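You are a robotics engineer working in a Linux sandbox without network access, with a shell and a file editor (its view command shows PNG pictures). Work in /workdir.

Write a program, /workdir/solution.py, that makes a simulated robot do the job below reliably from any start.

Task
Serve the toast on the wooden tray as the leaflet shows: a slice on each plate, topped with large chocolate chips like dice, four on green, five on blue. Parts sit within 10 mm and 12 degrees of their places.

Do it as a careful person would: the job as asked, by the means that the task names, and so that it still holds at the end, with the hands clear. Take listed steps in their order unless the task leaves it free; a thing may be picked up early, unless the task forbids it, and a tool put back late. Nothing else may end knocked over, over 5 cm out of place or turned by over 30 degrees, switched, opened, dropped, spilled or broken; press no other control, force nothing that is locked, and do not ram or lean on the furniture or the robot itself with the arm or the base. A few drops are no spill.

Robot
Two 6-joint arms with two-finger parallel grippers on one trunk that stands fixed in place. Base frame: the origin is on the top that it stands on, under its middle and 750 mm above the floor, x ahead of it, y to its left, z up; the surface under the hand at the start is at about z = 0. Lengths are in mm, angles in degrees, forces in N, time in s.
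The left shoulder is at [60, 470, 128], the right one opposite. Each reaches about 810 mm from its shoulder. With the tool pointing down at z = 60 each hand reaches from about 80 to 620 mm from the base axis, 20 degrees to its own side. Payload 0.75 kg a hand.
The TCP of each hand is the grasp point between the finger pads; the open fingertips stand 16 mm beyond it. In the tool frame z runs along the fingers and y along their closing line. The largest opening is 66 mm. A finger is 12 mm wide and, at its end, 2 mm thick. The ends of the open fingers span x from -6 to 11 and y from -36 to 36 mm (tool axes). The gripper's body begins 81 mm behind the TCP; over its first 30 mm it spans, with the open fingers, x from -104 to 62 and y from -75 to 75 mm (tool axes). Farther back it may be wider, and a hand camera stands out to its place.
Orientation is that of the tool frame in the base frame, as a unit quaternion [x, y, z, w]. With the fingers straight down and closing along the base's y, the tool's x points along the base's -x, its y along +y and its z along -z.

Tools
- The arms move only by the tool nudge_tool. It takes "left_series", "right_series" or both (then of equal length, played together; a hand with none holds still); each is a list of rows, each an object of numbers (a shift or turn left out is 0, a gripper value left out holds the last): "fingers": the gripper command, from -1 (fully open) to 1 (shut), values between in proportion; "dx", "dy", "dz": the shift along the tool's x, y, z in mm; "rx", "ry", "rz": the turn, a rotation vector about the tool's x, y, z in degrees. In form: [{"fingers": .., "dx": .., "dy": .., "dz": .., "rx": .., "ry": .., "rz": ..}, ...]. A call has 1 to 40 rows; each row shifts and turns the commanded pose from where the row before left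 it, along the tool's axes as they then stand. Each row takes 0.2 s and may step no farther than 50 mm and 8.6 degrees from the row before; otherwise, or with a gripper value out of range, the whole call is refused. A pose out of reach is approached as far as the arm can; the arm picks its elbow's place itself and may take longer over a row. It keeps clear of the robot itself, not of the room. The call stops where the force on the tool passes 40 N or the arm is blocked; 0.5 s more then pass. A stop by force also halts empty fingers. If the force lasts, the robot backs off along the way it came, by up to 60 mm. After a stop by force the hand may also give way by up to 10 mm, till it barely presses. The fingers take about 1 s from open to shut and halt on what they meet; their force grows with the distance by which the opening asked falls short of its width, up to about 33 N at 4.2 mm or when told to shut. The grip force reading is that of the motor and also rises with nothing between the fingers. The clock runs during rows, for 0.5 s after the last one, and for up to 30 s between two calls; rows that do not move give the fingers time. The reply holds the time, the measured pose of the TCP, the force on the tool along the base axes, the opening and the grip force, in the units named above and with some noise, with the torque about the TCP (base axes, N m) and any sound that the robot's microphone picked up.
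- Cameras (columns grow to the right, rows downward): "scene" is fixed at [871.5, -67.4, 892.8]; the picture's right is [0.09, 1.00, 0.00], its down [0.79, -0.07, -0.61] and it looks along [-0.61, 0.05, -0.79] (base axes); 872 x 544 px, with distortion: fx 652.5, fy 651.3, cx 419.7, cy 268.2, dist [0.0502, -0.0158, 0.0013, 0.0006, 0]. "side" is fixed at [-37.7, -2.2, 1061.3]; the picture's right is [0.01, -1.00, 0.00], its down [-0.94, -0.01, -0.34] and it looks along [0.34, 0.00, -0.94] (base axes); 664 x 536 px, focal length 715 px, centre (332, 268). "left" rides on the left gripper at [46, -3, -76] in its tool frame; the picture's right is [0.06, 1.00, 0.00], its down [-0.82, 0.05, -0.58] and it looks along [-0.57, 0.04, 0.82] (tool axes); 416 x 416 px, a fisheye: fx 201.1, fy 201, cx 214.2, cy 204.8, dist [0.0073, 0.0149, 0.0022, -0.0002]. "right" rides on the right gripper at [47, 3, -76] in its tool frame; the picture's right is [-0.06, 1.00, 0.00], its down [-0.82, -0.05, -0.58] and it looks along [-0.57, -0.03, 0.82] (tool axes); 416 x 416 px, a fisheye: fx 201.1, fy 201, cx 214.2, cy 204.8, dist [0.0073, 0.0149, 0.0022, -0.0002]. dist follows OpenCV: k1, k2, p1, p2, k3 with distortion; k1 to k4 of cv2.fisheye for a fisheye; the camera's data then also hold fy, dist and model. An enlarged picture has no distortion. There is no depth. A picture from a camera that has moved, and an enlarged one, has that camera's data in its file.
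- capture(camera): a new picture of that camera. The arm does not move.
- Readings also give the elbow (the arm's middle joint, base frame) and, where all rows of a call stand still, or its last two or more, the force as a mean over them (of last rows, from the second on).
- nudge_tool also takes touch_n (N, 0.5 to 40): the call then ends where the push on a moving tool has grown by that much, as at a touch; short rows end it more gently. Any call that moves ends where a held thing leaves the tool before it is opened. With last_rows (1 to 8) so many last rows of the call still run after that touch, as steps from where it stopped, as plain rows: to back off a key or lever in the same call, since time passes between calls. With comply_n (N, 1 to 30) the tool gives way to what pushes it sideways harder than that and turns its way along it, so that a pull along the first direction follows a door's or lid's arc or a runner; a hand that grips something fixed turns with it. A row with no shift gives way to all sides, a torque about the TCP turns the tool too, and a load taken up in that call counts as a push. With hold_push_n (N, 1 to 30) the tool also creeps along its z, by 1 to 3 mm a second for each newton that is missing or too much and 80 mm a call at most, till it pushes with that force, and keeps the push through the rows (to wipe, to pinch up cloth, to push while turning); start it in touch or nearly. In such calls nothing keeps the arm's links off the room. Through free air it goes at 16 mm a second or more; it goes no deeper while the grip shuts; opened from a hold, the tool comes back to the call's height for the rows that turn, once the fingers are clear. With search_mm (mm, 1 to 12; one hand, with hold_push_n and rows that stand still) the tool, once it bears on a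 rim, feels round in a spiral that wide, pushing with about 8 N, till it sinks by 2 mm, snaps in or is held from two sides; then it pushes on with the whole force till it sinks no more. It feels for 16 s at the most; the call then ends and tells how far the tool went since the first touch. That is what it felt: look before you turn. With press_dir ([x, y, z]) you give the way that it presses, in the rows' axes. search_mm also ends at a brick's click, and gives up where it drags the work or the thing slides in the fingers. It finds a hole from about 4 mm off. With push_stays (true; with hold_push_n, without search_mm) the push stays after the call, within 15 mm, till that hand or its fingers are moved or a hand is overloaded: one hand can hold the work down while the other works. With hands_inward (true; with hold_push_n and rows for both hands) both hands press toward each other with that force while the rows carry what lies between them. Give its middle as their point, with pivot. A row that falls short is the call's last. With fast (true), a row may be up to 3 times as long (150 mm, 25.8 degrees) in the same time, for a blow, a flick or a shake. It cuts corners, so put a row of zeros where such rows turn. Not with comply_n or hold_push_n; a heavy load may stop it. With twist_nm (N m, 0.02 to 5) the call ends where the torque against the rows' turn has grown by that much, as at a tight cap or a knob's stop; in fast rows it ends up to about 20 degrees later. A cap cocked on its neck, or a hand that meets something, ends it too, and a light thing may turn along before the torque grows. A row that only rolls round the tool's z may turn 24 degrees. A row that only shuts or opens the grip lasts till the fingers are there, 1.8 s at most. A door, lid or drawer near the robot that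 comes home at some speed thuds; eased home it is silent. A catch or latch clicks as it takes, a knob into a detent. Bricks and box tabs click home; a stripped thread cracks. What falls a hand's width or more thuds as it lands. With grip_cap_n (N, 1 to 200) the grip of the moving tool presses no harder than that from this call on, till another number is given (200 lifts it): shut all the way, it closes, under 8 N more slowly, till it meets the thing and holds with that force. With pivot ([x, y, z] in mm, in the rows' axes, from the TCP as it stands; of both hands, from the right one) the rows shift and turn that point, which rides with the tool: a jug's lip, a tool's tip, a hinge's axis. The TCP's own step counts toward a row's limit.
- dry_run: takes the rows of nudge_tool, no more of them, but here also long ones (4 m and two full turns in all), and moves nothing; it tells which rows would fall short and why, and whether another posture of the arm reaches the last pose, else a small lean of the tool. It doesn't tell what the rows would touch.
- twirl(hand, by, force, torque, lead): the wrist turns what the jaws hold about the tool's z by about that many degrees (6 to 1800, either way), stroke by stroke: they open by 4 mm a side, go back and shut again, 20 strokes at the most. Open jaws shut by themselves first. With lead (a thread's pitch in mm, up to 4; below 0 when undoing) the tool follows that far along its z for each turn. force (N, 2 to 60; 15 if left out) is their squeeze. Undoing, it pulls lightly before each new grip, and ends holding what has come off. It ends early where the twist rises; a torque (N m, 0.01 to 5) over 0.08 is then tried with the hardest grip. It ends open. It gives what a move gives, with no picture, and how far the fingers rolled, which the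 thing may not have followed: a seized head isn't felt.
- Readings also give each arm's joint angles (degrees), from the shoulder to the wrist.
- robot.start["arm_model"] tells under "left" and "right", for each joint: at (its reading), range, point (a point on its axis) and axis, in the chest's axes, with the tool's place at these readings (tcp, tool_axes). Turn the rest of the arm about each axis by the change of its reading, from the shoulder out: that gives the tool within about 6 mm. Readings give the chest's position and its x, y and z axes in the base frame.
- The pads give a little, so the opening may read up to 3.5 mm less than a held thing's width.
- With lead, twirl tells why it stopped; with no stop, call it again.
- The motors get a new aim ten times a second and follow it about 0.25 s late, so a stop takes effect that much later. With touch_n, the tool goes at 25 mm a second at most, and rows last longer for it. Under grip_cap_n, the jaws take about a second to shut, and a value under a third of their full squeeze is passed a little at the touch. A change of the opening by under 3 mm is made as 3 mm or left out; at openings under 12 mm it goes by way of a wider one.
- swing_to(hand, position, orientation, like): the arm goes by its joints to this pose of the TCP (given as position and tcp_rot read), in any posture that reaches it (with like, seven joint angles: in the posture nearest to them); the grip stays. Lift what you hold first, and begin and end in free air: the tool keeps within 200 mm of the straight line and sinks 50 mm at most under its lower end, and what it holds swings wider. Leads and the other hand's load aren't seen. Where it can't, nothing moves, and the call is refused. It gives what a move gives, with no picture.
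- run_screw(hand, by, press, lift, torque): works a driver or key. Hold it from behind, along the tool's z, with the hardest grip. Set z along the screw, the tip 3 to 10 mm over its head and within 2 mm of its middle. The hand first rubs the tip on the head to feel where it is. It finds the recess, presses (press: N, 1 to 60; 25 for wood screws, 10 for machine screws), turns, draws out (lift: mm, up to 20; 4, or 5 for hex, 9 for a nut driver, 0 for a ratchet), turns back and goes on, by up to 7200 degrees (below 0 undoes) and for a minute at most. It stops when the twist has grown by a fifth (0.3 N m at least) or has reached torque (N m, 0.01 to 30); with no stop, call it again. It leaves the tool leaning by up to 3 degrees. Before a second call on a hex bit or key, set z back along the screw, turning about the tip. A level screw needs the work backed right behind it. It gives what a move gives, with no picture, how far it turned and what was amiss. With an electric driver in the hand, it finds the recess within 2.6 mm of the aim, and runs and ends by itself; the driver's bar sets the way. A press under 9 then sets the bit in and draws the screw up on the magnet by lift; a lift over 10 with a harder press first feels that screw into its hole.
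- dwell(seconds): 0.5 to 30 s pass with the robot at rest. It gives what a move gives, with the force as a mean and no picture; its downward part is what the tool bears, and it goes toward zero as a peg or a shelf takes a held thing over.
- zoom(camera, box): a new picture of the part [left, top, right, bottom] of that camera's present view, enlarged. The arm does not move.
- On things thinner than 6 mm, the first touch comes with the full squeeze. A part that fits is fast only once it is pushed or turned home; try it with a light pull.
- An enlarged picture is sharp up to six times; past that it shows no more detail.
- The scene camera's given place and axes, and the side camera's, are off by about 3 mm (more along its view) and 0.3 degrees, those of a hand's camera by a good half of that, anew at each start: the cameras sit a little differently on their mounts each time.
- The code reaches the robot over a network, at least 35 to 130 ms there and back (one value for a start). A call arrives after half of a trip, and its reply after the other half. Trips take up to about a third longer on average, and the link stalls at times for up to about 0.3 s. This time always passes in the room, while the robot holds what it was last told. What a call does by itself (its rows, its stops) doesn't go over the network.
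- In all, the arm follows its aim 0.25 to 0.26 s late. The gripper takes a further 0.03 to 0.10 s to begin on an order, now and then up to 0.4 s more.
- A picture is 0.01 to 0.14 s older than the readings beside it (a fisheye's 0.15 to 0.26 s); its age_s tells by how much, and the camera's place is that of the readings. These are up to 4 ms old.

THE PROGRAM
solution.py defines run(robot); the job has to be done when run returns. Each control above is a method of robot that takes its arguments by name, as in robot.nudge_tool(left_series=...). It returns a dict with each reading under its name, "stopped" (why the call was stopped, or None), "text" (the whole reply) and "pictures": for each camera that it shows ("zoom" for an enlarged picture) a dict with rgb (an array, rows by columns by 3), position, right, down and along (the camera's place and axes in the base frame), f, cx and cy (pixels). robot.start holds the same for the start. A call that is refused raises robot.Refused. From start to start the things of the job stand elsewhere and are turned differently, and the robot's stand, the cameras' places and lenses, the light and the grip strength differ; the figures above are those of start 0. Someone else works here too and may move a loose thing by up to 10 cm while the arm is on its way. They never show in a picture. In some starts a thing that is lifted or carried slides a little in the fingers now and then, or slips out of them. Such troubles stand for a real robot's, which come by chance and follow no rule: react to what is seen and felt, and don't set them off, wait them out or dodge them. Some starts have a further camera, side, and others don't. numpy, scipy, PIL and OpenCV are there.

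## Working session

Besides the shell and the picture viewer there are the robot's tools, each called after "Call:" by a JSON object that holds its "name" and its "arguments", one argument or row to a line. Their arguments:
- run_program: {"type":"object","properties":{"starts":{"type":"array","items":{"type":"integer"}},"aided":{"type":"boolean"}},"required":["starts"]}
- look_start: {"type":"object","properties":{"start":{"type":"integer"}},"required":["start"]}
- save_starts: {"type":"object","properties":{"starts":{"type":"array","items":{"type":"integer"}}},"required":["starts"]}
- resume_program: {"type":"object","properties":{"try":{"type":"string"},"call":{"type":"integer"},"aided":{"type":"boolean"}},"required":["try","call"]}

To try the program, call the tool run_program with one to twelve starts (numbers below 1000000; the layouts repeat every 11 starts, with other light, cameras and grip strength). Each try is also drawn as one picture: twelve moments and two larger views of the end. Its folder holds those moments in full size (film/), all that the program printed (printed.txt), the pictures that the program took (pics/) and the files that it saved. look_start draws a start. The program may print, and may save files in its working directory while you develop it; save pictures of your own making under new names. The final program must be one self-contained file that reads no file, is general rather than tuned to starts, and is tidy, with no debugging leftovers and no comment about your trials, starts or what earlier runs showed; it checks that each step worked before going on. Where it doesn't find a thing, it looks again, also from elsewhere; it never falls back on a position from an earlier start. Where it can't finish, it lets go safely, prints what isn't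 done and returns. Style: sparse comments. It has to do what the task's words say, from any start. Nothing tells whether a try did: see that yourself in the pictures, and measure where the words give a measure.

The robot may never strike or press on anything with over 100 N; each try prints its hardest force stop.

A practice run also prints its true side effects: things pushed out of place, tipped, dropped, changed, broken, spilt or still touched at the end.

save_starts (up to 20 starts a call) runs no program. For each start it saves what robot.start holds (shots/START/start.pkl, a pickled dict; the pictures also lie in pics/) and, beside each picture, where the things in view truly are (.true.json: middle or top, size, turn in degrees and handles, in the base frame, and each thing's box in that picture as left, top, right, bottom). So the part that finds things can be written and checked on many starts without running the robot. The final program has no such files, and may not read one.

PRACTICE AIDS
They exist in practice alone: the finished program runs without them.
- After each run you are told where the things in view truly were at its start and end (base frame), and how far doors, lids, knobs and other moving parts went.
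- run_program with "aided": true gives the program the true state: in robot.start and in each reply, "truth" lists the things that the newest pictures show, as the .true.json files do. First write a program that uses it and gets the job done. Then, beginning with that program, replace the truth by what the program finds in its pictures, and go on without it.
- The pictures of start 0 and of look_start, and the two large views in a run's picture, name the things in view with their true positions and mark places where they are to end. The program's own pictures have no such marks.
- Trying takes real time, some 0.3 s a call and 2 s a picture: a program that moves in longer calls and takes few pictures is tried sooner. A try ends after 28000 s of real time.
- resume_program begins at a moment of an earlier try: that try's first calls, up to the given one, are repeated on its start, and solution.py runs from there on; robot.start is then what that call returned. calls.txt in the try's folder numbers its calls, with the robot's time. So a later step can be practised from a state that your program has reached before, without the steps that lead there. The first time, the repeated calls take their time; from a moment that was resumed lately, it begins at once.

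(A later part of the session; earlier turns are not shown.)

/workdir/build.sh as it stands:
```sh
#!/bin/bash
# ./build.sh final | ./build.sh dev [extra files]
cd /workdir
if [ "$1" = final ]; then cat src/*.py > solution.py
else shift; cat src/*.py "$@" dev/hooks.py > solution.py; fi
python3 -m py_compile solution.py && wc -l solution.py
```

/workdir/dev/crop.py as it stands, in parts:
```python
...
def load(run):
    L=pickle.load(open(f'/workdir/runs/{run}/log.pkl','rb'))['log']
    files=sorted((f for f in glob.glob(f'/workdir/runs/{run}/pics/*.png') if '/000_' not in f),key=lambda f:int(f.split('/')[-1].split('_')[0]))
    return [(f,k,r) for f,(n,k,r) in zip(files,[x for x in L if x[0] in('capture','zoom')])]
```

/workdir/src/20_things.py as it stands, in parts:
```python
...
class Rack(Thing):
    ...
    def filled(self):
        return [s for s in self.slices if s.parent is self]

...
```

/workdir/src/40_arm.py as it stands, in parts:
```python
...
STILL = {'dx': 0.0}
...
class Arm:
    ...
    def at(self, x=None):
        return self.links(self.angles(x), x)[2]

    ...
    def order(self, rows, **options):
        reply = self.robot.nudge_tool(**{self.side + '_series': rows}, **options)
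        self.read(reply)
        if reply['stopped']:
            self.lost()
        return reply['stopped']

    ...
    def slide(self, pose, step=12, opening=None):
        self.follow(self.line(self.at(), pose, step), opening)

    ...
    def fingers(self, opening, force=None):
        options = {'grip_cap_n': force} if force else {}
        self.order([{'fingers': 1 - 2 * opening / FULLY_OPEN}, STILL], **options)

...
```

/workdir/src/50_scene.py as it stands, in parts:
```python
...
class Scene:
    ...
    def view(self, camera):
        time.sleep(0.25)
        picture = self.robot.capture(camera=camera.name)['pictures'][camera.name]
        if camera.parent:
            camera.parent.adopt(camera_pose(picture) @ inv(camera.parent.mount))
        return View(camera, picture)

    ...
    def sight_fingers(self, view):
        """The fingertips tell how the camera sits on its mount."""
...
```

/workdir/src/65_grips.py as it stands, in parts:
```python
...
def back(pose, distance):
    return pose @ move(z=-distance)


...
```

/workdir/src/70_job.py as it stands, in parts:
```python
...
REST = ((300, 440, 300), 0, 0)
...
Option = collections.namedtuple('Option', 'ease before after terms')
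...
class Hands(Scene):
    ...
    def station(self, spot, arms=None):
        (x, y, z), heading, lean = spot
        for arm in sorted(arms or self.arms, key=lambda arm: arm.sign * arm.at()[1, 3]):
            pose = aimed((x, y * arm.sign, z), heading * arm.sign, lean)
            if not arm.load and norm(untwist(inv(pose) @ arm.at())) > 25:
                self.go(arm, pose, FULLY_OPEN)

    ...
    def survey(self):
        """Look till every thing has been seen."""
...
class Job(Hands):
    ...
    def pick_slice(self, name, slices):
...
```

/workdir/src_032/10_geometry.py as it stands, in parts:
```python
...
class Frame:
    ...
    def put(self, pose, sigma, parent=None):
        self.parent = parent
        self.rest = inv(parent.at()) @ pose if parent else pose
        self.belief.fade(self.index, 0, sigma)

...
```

View /workdir/pics/m.png

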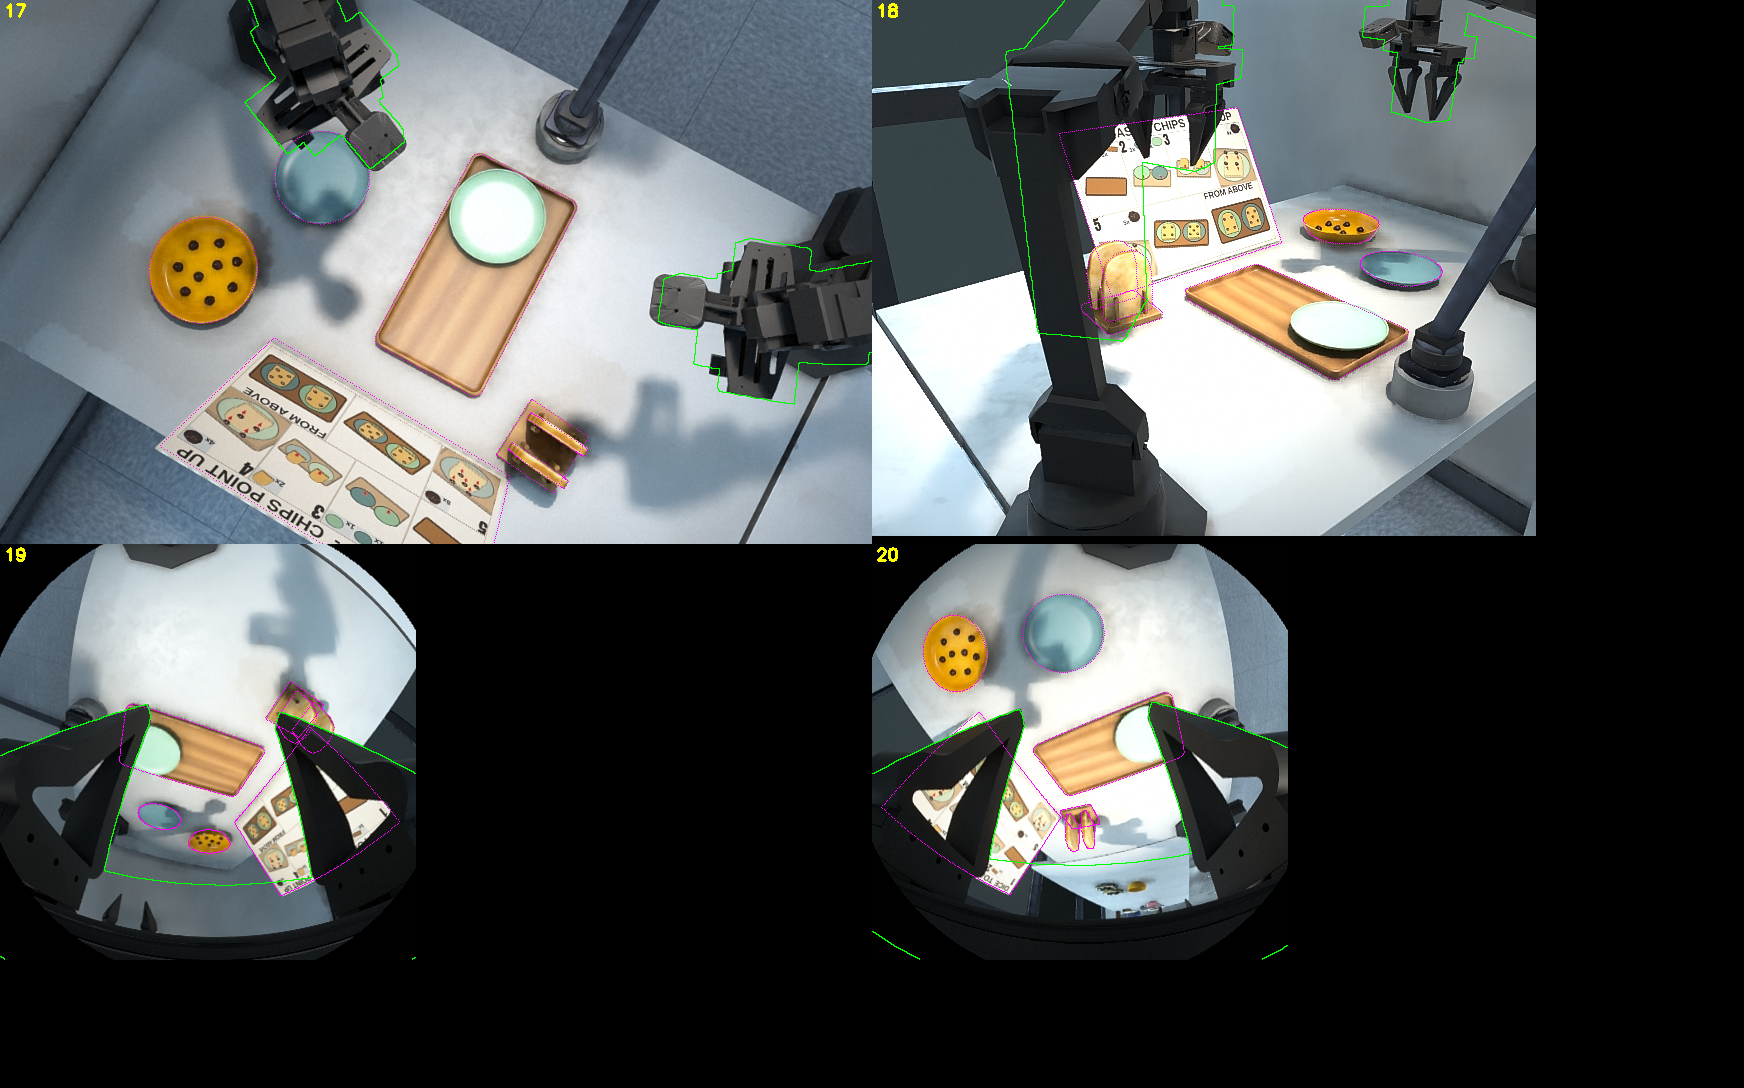

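Call:
{"name": "run_program", "arguments": {
  "starts": [40,12,29],
  "aided": true
}}

```text
start 40: the program ran to its end; ended at 192 s after 163 calls; force stops 0; side effects: dt toast0 broken; picture: runs/037_start40/film.png
truly, at the start (base frame, mm): wooden tray middle [286.0, 20.0, 9.0], turned 174.0 degrees; green plate middle [214.0, 306.0, 10.0], turned 174.0 degrees; toast slice middle [377.0, 262.0, 67.0], turned -84.0 degrees; large chocolate chip middle [458.0, -332.0, 10.0], turned -89.0 degrees; large chocolate chip middle [490.0, -307.0, 10.0], turned -42.0 degrees; large chocolate chip middle [491.0, -266.0, 10.0], turned 5.0 degrees; large chocolate chip middle [459.0, -240.0, 10.0], turned 52.0 degrees; blue plate middle [147.0, -254.0, 10.0], turned 90.0 degrees; toast slice middle [428.0, 268.0, 67.0], turned -84.0 degrees; large chocolate chip middle [419.0, -249.0, 10.0], turned 99.0 degrees; large chocolate chip middle [401.0, -286.0, 10.0], turned 146.0 degrees; large chocolate chip middle [418.0, -323.0, 10.0], turned -167.0 degrees; large chocolate chip middle [461.0, -296.0, 10.0], turned -120.0 degrees; large chocolate chip middle [434.0, -276.0, 10.0], turned -73.0 degrees; wide yellow dish middle [448.0, -286.0, 16.0], turned -89.0 degrees; wooden toast stand middle [403.0, 265.0, 28.0], turned -84.0 degrees
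truly, at the end (base frame, mm): wooden tray middle [286.0, 20.0, 9.0], turned 174.0 degrees; green plate middle [214.0, 306.0, 10.0], turned 174.0 degrees; toast slice middle [371.0, 284.0, 48.0], turned -85.0 degrees; large chocolate chip middle [458.0, -332.0, 10.0], turned -89.0 degrees; large chocolate chip middle [490.0, -307.0, 10.0], turned -42.0 degrees; large chocolate chip middle [491.0, -266.0, 10.0], turned 5.0 degrees; large chocolate chip middle [459.0, -240.0, 10.0], turned 52.0 degrees; blue plate middle [147.0, -254.0, 10.0], turned 90.0 degrees; toast slice middle [431.0, 271.0, 67.0], turned -84.0 degrees; large chocolate chip middle [419.0, -249.0, 10.0], turned 99.0 degrees; large chocolate chip middle [401.0, -286.0, 10.0], turned 146.0 degrees; large chocolate chip middle [418.0, -323.0, 10.0], turned -167.0 degrees; large chocolate chip middle [461.0, -296.0, 10.0], turned -120.0 degrees; large chocolate chip middle [434.0, -276.0, 10.0], turned -73.0 degrees; wooden toast stand middle [406.0, 265.0, 28.0], turned -83.0 degrees; leaflet middle [617.0, 80.0, 133.0], turned -89.0 degrees
11.4 11.8 1.3N hand [-1.   0.8 23.7] [376.0, 263.0, 91.0] 90 0.9
11.4 11.8 0.1N hand [-1.3  0.7 24.2] [377.0, 262.0, 67.0] 90 0.1
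11.6 11.8 0.1N hand [-0.9  0.3 23.9] [377.0, 262.0, 67.0] 91 0.0
11.6 11.8 0.1N hand [-0.4 -0.9 24.4] [378.0, 262.0, 67.0] 90 0.0
11.7 11.8 0.1N hand [-2.3 -0.1 23.7] [375.0, 261.0, 67.0] 90 0.0
11.8 11.8 0.1N hand [-1.1 -1.4 24.2] [375.0, 261.0, 67.0] 90 0.0
11.9 11.0 0.1N hand [-3.3  3.3  6.9] [370.0, 281.0, 50.0] 93 0.0

11.0/0.1>0.2 
calls 163 pics 21 time 191.7

start 12: the program ran to its end; ended at 361 s after 291 calls; force stops 0; side effects: none; picture: runs/037_start12/film.png
truly, at the start (base frame, mm): wooden tray middle [281.0, 12.0, 9.0], turned 83.0 degrees; green plate middle [158.0, 305.0, 10.0], turned 86.0 degrees; toast slice middle [351.0, 328.0, 67.0], turned -94.0 degrees; large chocolate chip middle [567.0, -281.0, 10.0], turned -52.0 degrees; large chocolate chip middle [578.0, -242.0, 10.0], turned -5.0 degrees; large chocolate chip middle [553.0, -209.0, 10.0], turned 42.0 degrees; large chocolate chip middle [512.0, -208.0, 10.0], turned 89.0 degrees; blue plate middle [148.0, -307.0, 10.0], turned -19.0 degrees; toast slice middle [403.0, 325.0, 67.0], turned -94.0 degrees; large chocolate chip middle [486.0, -239.0, 10.0], turned 136.0 degrees; large chocolate chip middle [494.0, -279.0, 10.0], turned -177.0 degrees; large chocolate chip middle [530.0, -298.0, 10.0], turned -130.0 degrees; large chocolate chip middle [548.0, -251.0, 10.0], turned -83.0 degrees; large chocolate chip middle [514.0, -251.0, 10.0], turned -36.0 degrees; leaflet middle [569.0, 142.0, 133.0], turned -92.0 degrees; wooden toast stand middle [377.0, 326.0, 28.0], turned -94.0 degrees
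truly, at the end (base frame, mm): wooden tray middle [281.0, 12.0, 9.0], turned 83.0 degrees; green plate middle [158.0, 305.0, 10.0], turned 86.0 degrees; toast slice middle [355.0, 322.0, 66.0], turned -94.0 degrees; large chocolate chip middle [567.0, -281.0, 10.0], turned -52.0 degrees; large chocolate chip middle [578.0, -242.0, 10.0], turned -5.0 degrees; large chocolate chip middle [553.0, -209.0, 10.0], turned 42.0 degrees; large chocolate chip middle [512.0, -208.0, 10.0], turned 89.0 degrees; blue plate middle [148.0, -307.0, 10.0], turned -19.0 degrees; toast slice middle [408.0, 327.0, 67.0], turned -94.0 degrees; large chocolate chip middle [486.0, -239.0, 10.0], turned 136.0 degrees; large chocolate chip middle [494.0, -279.0, 10.0], turned -177.0 degrees; large chocolate chip middle [530.0, -298.0, 10.0], turned -130.0 degrees; large chocolate chip middle [548.0, -251.0, 10.0], turned -83.0 degrees; large chocolate chip middle [514.0, -251.0, 10.0], turned -36.0 degrees; wooden toast stand middle [382.0, 328.0, 28.0], turned -93.0 degrees; leaflet middle [569.0, 142.0, 133.0], turned -92.0 degrees
11.4 11.6 1.5N hand [ 0.6 -1.2 22.6] [351.0, 328.0, 89.0] 90 1.5
11.4 11.6 1.4N hand [-1.5 -0.  21.8] [349.0, 328.0, 88.0] 90 1.6
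11.6 12.2 1.1N hand [-1.  -1.5 25.4] [349.0, 324.0, 93.0] 90 1.3
11.6 10.6 4.5N hand [-0.2  0.2 23.2] [350.0, 324.0, 91.0] 90 5.1
11.7 11.9 1.0N hand [-0.2  0.  23. ] [350.0, 324.0, 91.0] 90 0.6
11.8 11.9 0.0N hand [-0.6  0.5 23.3] [351.0, 321.0, 67.0] 89 0.0
11.9 12.2 0.5N hand [-1.   3.9 18.4] [351.0, 324.0, 63.0] 90 0.0

11.6/1.5>1.8 10.2/7.6>1.2 11.6/2.0>1.8 10.6/7.2>1.4 11.6/2.1>1.8 9.9/10.3>1.5 10.2/6.0>1.2 11.6/6.8>1.5 10.2/5.9>1.5 10.2/6.0>1.1 10.2/7.3>1.5 10.2/5.7>1.3 11.6/7.5>1.4 11.6/2.0>1.7 11.6/1.6>1.7 10.6/5.0>1.6 11.2/0.0>0.1 
calls 291 pics 21 time 360.8

start 29: the program ran to its end; ended at 212 s after 179 calls; force stops 0; side effects: none; picture: runs/037_start29/film.png
truly, at the start (base frame, mm): wooden tray middle [286.0, 20.0, 9.0], turned 174.0 degrees; green plate middle [214.0, 306.0, 10.0], turned 174.0 degrees; toast slice middle [377.0, 262.0, 67.0], turned -84.0 degrees; large chocolate chip middle [458.0, -332.0, 10.0], turned -89.0 degrees; large chocolate chip middle [490.0, -307.0, 10.0], turned -42.0 degrees; large chocolate chip middle [491.0, -266.0, 10.0], turned 5.0 degrees; large chocolate chip middle [459.0, -240.0, 10.0], turned 52.0 degrees; blue plate middle [147.0, -254.0, 10.0], turned 90.0 degrees; toast slice middle [428.0, 268.0, 67.0], turned -84.0 degrees; large chocolate chip middle [419.0, -249.0, 10.0], turned 99.0 degrees; large chocolate chip middle [401.0, -286.0, 10.0], turned 146.0 degrees; large chocolate chip middle [418.0, -323.0, 10.0], turned -167.0 degrees; large chocolate chip middle [461.0, -296.0, 10.0], turned -120.0 degrees; large chocolate chip middle [434.0, -276.0, 10.0], turned -73.0 degrees; wide yellow dish middle [448.0, -286.0, 16.0], turned -89.0 degrees; wooden toast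 stand middle [403.0, 265.0, 28.0], turned -84.0 degrees
truly, at the end (base frame, mm): wooden tray middle [286.0, 20.0, 9.0], turned 174.0 degrees; green plate middle [214.0, 306.0, 10.0], turned 174.0 degrees; toast slice middle [375.0, 257.0, 64.0], turned -85.0 degrees; large chocolate chip middle [458.0, -332.0, 10.0], turned -89.0 degrees; large chocolate chip middle [490.0, -307.0, 10.0], turned -42.0 degrees; large chocolate chip middle [491.0, -266.0, 10.0], turned 5.0 degrees; large chocolate chip middle [459.0, -240.0, 10.0], turned 52.0 degrees; blue plate middle [147.0, -254.0, 10.0], turned 90.0 degrees; toast slice middle [424.0, 267.0, 67.0], turned -85.0 degrees; large chocolate chip middle [419.0, -249.0, 10.0], turned 99.0 degrees; large chocolate chip middle [401.0, -286.0, 10.0], turned 146.0 degrees; large chocolate chip middle [418.0, -323.0, 10.0], turned -167.0 degrees; large chocolate chip middle [461.0, -296.0, 10.0], turned -120.0 degrees; large chocolate chip middle [434.0, -276.0, 10.0], turned -73.0 degrees; wooden toast stand middle [399.0, 264.0, 28.0], turned -85.0 degrees; leaflet middle [617.0, 80.0, 133.0], turned -89.0 degrees
11.4 11.7 1.3N hand [-0.8  1.6 23.5] [377.0, 263.0, 91.0] 90 1.3
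11.4 11.7 1.4N hand [-0.7  0.3 26. ] [377.0, 261.0, 92.0] 90 1.3
11.6 10.5 4.3N hand [ 1.4  0.2 21.5] [379.0, 260.0, 89.0] 90 4.5
11.6 10.9 3.7N hand [ 1.8  1.2 26.8] [380.0, 260.0, 92.0] 90 3.9
11.7 10.5 4.6N hand [-2.4 -1.9 23.9] [376.0, 256.0, 92.0] 91 4.6
11.8 12.1 1.1N hand [-0.9  0.4 24.9] [377.0, 259.0, 92.0] 90 1.2
11.9 12.1 0.0N hand [-0.2  0.4 24.9] [377.0, 258.0, 67.0] 90 0.2

10.5/6.6>1.5 11.3/0.1>0.1 
calls 179 pics 21 time 212.0
```

```bash
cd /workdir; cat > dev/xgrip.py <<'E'

def run(robot):
    job = Job(robot)
    for arm in job.arms: job.sight_fingers(job.view(arm.camera))
    job.survey(); job.station(REST)
    job.slice_places = lambda arm, *a: [Option(1, arm.at(), None, None)]
    def grips(arm, W):
        for ask in (12.6, 12.2, 11.95, 11.8, 11.6):
            print(f'\n{W} {ask}:', end=' ')
            for k in range(10):
                arm.fingers(W); arm.fingers(ask, 200); s = [(arm.opening, arm.squeeze)]
                for n in (1, 5): arm.order([STILL] * n); s.append((arm.opening, arm.squeeze))
                f = np.array(s)[:, 1]; o = np.array(s)[:, 0]
                print(f'{o[-1]}/{f.mean():.0f}' if np.ptp(o) < .5 and np.ptp(f) < 2 else '>'.join(f'{a}/{b:.0f}' for a, b in s), end=' ')
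        arm.fingers(30)
    todo = [30, 19]
    def pinch(arm, toast, *a):
        grips(arm, todo.pop(0)); arm.slide(back(arm.at(), 70))
        toast.put(toast.at(), np.zeros(6)); toast.known = True
        raise Trouble
    job.pinch = pinch
    for _ in range(2):
        try: job.pick_slice('green', job.rack.filled())
        except Trouble as e: print(e)
E
./build.sh dev dev/xgrip.py
```

```text
1973 solution.py
```

Call:
{"name": "run_program", "arguments": {
  "starts": [40,29,41],
  "aided": true
}}

```text
start 40: the program ran to its end; ended at 543 s after 437 calls; force stops 0; side effects: none; picture: runs/038_start40/film.png
truly, at the start (base frame, mm): wooden tray middle [286.0, 20.0, 9.0], turned 174.0 degrees; green plate middle [214.0, 306.0, 10.0], turned 174.0 degrees; toast slice middle [377.0, 262.0, 67.0], turned -84.0 degrees; large chocolate chip middle [458.0, -332.0, 10.0], turned -89.0 degrees; large chocolate chip middle [490.0, -307.0, 10.0], turned -42.0 degrees; large chocolate chip middle [491.0, -266.0, 10.0], turned 5.0 degrees; large chocolate chip middle [459.0, -240.0, 10.0], turned 52.0 degrees; blue plate middle [147.0, -254.0, 10.0], turned 90.0 degrees; toast slice middle [428.0, 268.0, 67.0], turned -84.0 degrees; large chocolate chip middle [419.0, -249.0, 10.0], turned 99.0 degrees; large chocolate chip middle [401.0, -286.0, 10.0], turned 146.0 degrees; large chocolate chip middle [418.0, -323.0, 10.0], turned -167.0 degrees; large chocolate chip middle [461.0, -296.0, 10.0], turned -120.0 degrees; large chocolate chip middle [434.0, -276.0, 10.0], turned -73.0 degrees; wide yellow dish middle [448.0, -286.0, 16.0], turned -89.0 degrees; wooden toast stand middle [403.0, 265.0, 28.0], turned -84.0 degrees
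truly, at the end (base frame, mm): wooden tray middle [286.0, 20.0, 9.0], turned 174.0 degrees; green plate middle [214.0, 306.0, 10.0], turned 174.0 degrees; toast slice middle [378.0, 262.0, 67.0], turned -84.0 degrees; large chocolate chip middle [458.0, -332.0, 10.0], turned -89.0 degrees; large chocolate chip middle [490.0, -307.0, 10.0], turned -42.0 degrees; large chocolate chip middle [491.0, -266.0, 10.0], turned 5.0 degrees; large chocolate chip middle [459.0, -240.0, 10.0], turned 52.0 degrees; blue plate middle [147.0, -254.0, 10.0], turned 90.0 degrees; toast slice middle [428.0, 268.0, 67.0], turned -84.0 degrees; large chocolate chip middle [419.0, -249.0, 10.0], turned 99.0 degrees; large chocolate chip middle [401.0, -286.0, 10.0], turned 146.0 degrees; large chocolate chip middle [418.0, -323.0, 10.0], turned -167.0 degrees; large chocolate chip middle [461.0, -296.0, 10.0], turned -120.0 degrees; large chocolate chip middle [434.0, -276.0, 10.0], turned -73.0 degrees; wooden toast stand middle [403.0, 265.0, 28.0], turned -84.0 degrees; leaflet middle [617.0, 80.0, 133.0], turned -89.0 degrees

30 12.6: 12.9/0 12.9/0 12.9/0 12.9/0 12.9/0 12.9/0 12.9/0 12.9/0 12.9/0 12.9/0 
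30 12.2: 12.5/1 12.5/0 12.5/0 12.5/0 12.5/0 12.5/0 12.5/0 12.5/0 12.5/0 12.5/0 
30 11.95: 12.2/1 8.7/11>11.8/0>11.8/0 11.8/0 11.8/0 11.8/0 11.8/0 11.8/0 12.2/0 12.2/0 12.2/0 
30 11.8: 12.2/0 12.2/0 12.2/0 12.2/0 12.2/0 12.2/0 12.2/0 12.2/0 12.2/0 12.2/0 
30 11.6: 12.2/0 12.2/0 12.2/0 12.2/0 12.2/0 12.2/0 12.2/0 12.2/0 12.2/0 12.2/0 

19 12.6: 12.9/0 12.9/0 12.9/0 12.9/0 12.9/0 12.9/0 12.9/0 12.9/0 12.9/0 12.9/0 
19 12.2: 12.5/1 12.5/0 12.5/0 12.5/0 12.5/0 12.5/0 12.5/0 12.5/0 12.5/0 12.5/0 
19 11.95: 12.2/1 11.8/0 11.8/0 11.8/0 12.2/0 12.2/0 12.2/0 12.2/0 12.2/0 12.2/0 
19 11.8: 12.2/0 12.2/0 12.2/0 12.2/0 12.2/0 12.2/0 12.2/0 12.2/0 12.2/0 12.2/0 
19 11.6: 12.2/0 12.2/0 12.2/0 12.2/0 12.2/0 12.2/0 12.2/0 12.2/0 12.2/0 12.2/0 
calls 437 pics 14 time 542.8

start 29: the program ran to its end; ended at 562 s after 437 calls; force stops 0; side effects: none; picture: runs/038_start29/film.png
truly, at the start (base frame, mm): wooden tray middle [286.0, 20.0, 9.0], turned 174.0 degrees; green plate middle [214.0, 306.0, 10.0], turned 174.0 degrees; toast slice middle [377.0, 262.0, 67.0], turned -84.0 degrees; large chocolate chip middle [458.0, -332.0, 10.0], turned -89.0 degrees; large chocolate chip middle [490.0, -307.0, 10.0], turned -42.0 degrees; large chocolate chip middle [491.0, -266.0, 10.0], turned 5.0 degrees; large chocolate chip middle [459.0, -240.0, 10.0], turned 52.0 degrees; blue plate middle [147.0, -254.0, 10.0], turned 90.0 degrees; toast slice middle [428.0, 268.0, 67.0], turned -84.0 degrees; large chocolate chip middle [419.0, -249.0, 10.0], turned 99.0 degrees; large chocolate chip middle [401.0, -286.0, 10.0], turned 146.0 degrees; large chocolate chip middle [418.0, -323.0, 10.0], turned -167.0 degrees; large chocolate chip middle [461.0,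 -296.0, 10.0], turned -120.0 degrees; large chocolate chip middle [434.0, -276.0, 10.0], turned -73.0 degrees; wide yellow dish middle [448.0, -286.0, 16.0], turned -89.0 degrees; wooden toast stand middle [403.0, 265.0, 28.0], turned -84.0 degrees
truly, at the end (base frame, mm): wooden tray middle [286.0, 20.0, 9.0], turned 174.0 degrees; green plate middle [214.0, 306.0, 10.0], turned 174.0 degrees; toast slice middle [375.0, 262.0, 67.0], turned -84.0 degrees; large chocolate chip middle [458.0, -332.0, 10.0], turned -89.0 degrees; large chocolate chip middle [490.0, -307.0, 10.0], turned -42.0 degrees; large chocolate chip middle [491.0, -266.0, 10.0], turned 5.0 degrees; large chocolate chip middle [459.0, -240.0, 10.0], turned 52.0 degrees; blue plate middle [147.0, -254.0, 10.0], turned 90.0 degrees; toast slice middle [429.0, 267.0, 67.0], turned -84.0 degrees; large chocolate chip middle [419.0, -249.0, 10.0], turned 99.0 degrees; large chocolate chip middle [401.0, -286.0, 10.0], turned 146.0 degrees; large chocolate chip middle [418.0, -323.0, 10.0], turned -167.0 degrees; large chocolate chip middle [461.0, -296.0, 10.0], turned -120.0 degrees; large chocolate chip middle [434.0, -276.0, 10.0], turned -73.0 degrees; wooden toast stand middle [402.0, 265.0, 28.0], turned -84.0 degrees; leaflet middle [617.0, 80.0, 133.0], turned -89.0 degrees

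30 12.6: 12.9/0 12.9/0 12.9/0 12.9/0 12.9/0 12.9/0 12.9/0 12.9/0 12.9/0 12.9/0 
30 12.2: 12.5/1 12.5/0 12.5/0 12.5/0 12.5/0 12.5/0 12.5/0 12.5/0 12.5/0 12.5/0 
30 11.95: 12.1/1 12.5/0 10.5/4 12.1/1 12.1/0 12.1/0 12.1/0 12.1/0 12.1/0 12.1/0 
30 11.8: 12.1/0 12.1/0 12.1/0 12.1/0 12.1/0 12.1/0 12.1/0 12.1/0 12.1/0 12.1/0 
30 11.6: 12.1/0 12.1/0 12.1/0 12.1/0 12.1/0 12.1/0 12.1/0 12.1/0 12.1/0 12.1/0 

19 12.6: 12.9/0 12.9/0 12.9/0 12.9/0 12.9/0 12.9/0 12.9/0 12.9/0 12.9/0 12.9/0 
19 12.2: 12.5/1 12.5/0 12.5/0 12.5/0 12.5/0 12.5/0 12.5/0 12.5/0 12.5/0 12.5/0 
19 11.95: 12.1/1 12.5/1 10.9/4 12.1/1 12.1/0 12.1/0 12.1/0 12.1/0 12.1/0 12.1/0 
19 11.8: 12.1/0 12.1/0 12.1/0 12.1/0 12.1/0 12.1/0 12.1/0 12.1/0 12.1/0 12.1/0 
19 11.6: 12.1/0 12.1/0 12.1/0 12.1/0 12.1/0 12.1/0 12.1/0 12.1/0 12.1/0 12.1/0 
calls 437 pics 14 time 562.4

start 41: the program ran to its end; ended at 579 s after 437 calls; force stops 0; side effects: none; picture: runs/038_start41/film.png
truly, at the start (base frame, mm): wooden tray middle [245.0, 0.0, 9.0], turned -90.0 degrees; green plate middle [18.0, 178.0, 10.0], turned -17.0 degrees; toast slice middle [334.0, 283.0, 67.0], turned -94.0 degrees; large chocolate chip middle [378.0, -335.0, 10.0], turned -81.0 degrees; large chocolate chip middle [407.0, -305.0, 10.0], turned -34.0 degrees; large chocolate chip middle [402.0, -265.0, 10.0], turned 13.0 degrees; large chocolate chip middle [367.0, -244.0, 10.0], turned 60.0 degrees; blue plate middle [123.0, -274.0, 10.0], turned 179.0 degrees; toast slice middle [386.0, 280.0, 67.0], turned -94.0 degrees; large chocolate chip middle [329.0, -257.0, 10.0], turned 107.0 degrees; large chocolate chip middle [316.0, -296.0, 10.0], turned 154.0 degrees; large chocolate chip middle [338.0, -330.0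, 10.0], turned -159.0 degrees; large chocolate chip middle [377.0, -299.0, 10.0], turned -112.0 degrees; large chocolate chip middle [347.0, -282.0, 10.0], turned -65.0 degrees; wide yellow dish middle [362.0, -290.0, 16.0], turned -81.0 degrees; leaflet middle [572.0, 28.0, 133.0], turned -90.0 degrees
truly, at the end (base frame, mm): wooden tray middle [245.0, 0.0, 9.0], turned -90.0 degrees; green plate middle [18.0, 178.0, 10.0], turned -17.0 degrees; toast slice middle [333.0, 284.0, 67.0], turned -94.0 degrees; large chocolate chip middle [378.0, -335.0, 10.0], turned -81.0 degrees; large chocolate chip middle [407.0, -305.0, 10.0], turned -34.0 degrees; large chocolate chip middle [402.0, -265.0, 10.0], turned 13.0 degrees; large chocolate chip middle [367.0, -244.0, 10.0], turned 60.0 degrees; blue plate middle [123.0, -274.0, 10.0], turned 179.0 degrees; toast slice middle [384.0, 280.0, 67.0], turned -94.0 degrees; large chocolate chip middle [329.0, -257.0, 10.0], turned 107.0 degrees; large chocolate chip middle [316.0, -296.0, 10.0], turned 154.0 degrees; large chocolate chip middle [338.0, -330.0, 10.0], turned -159.0 degrees; large chocolate chip middle [377.0, -299.0, 10.0], turned -112.0 degrees; large chocolate chip middle [347.0, -282.0, 10.0], turned -65.0 degrees; wooden toast stand middle [360.0, 282.0, 28.0], turned -94.0 degrees; leaflet middle [572.0, 28.0, 133.0], turned -90.0 degrees

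30 12.6: 13.0/0 13.0/0 13.0/0 13.0/0 13.0/0 13.0/0 13.0/0 13.0/0 13.0/0 13.0/0 
30 12.2: 12.3/1 12.5/1 12.5/0 12.5/0 12.5/0 12.5/0 12.5/0 12.5/0 12.5/0 12.5/0 
30 11.95: 12.0/1 12.2/1 12.3/1 10.4/5 10.4/5 10.4/5 10.4/5 10.4/5 10.4/5 10.5/4 
30 11.8: 11.8/1 12.0/0 12.0/0 12.0/0 12.0/0 12.0/0 12.0/0 12.0/0 12.0/0 12.0/0 
30 11.6: 12.0/0 12.0/0 12.0/0 12.0/0 12.0/0 12.0/0 12.0/0 12.0/0 12.0/0 12.0/0 

19 12.6: 13.0/0 13.0/0 13.0/0 13.0/0 13.0/0 13.0/0 13.0/0 13.0/0 13.0/0 13.0/0 
19 12.2: 12.3/1 12.5/1 12.5/0 12.5/0 12.5/0 12.6/0 12.6/0 12.6/0 12.6/0 12.6/0 
19 11.95: 12.0/1 12.2/1 12.3/1 10.5/4 11.8/1 12.2/1 12.3/1 10.4/5 10.4/5 10.4/5 
19 11.8: 11.8/1 12.1/1 10.4/5 11.7/1 12.1/0 12.1/0 12.1/0 12.1/0 12.1/0 12.1/0 
19 11.6: 12.1/0 12.1/0 12.1/0 12.1/0 12.1/0 12.1/0 12.1/0 12.1/0 12.1/0 12.1/0 
calls 437 pics 14 time 579.4
```

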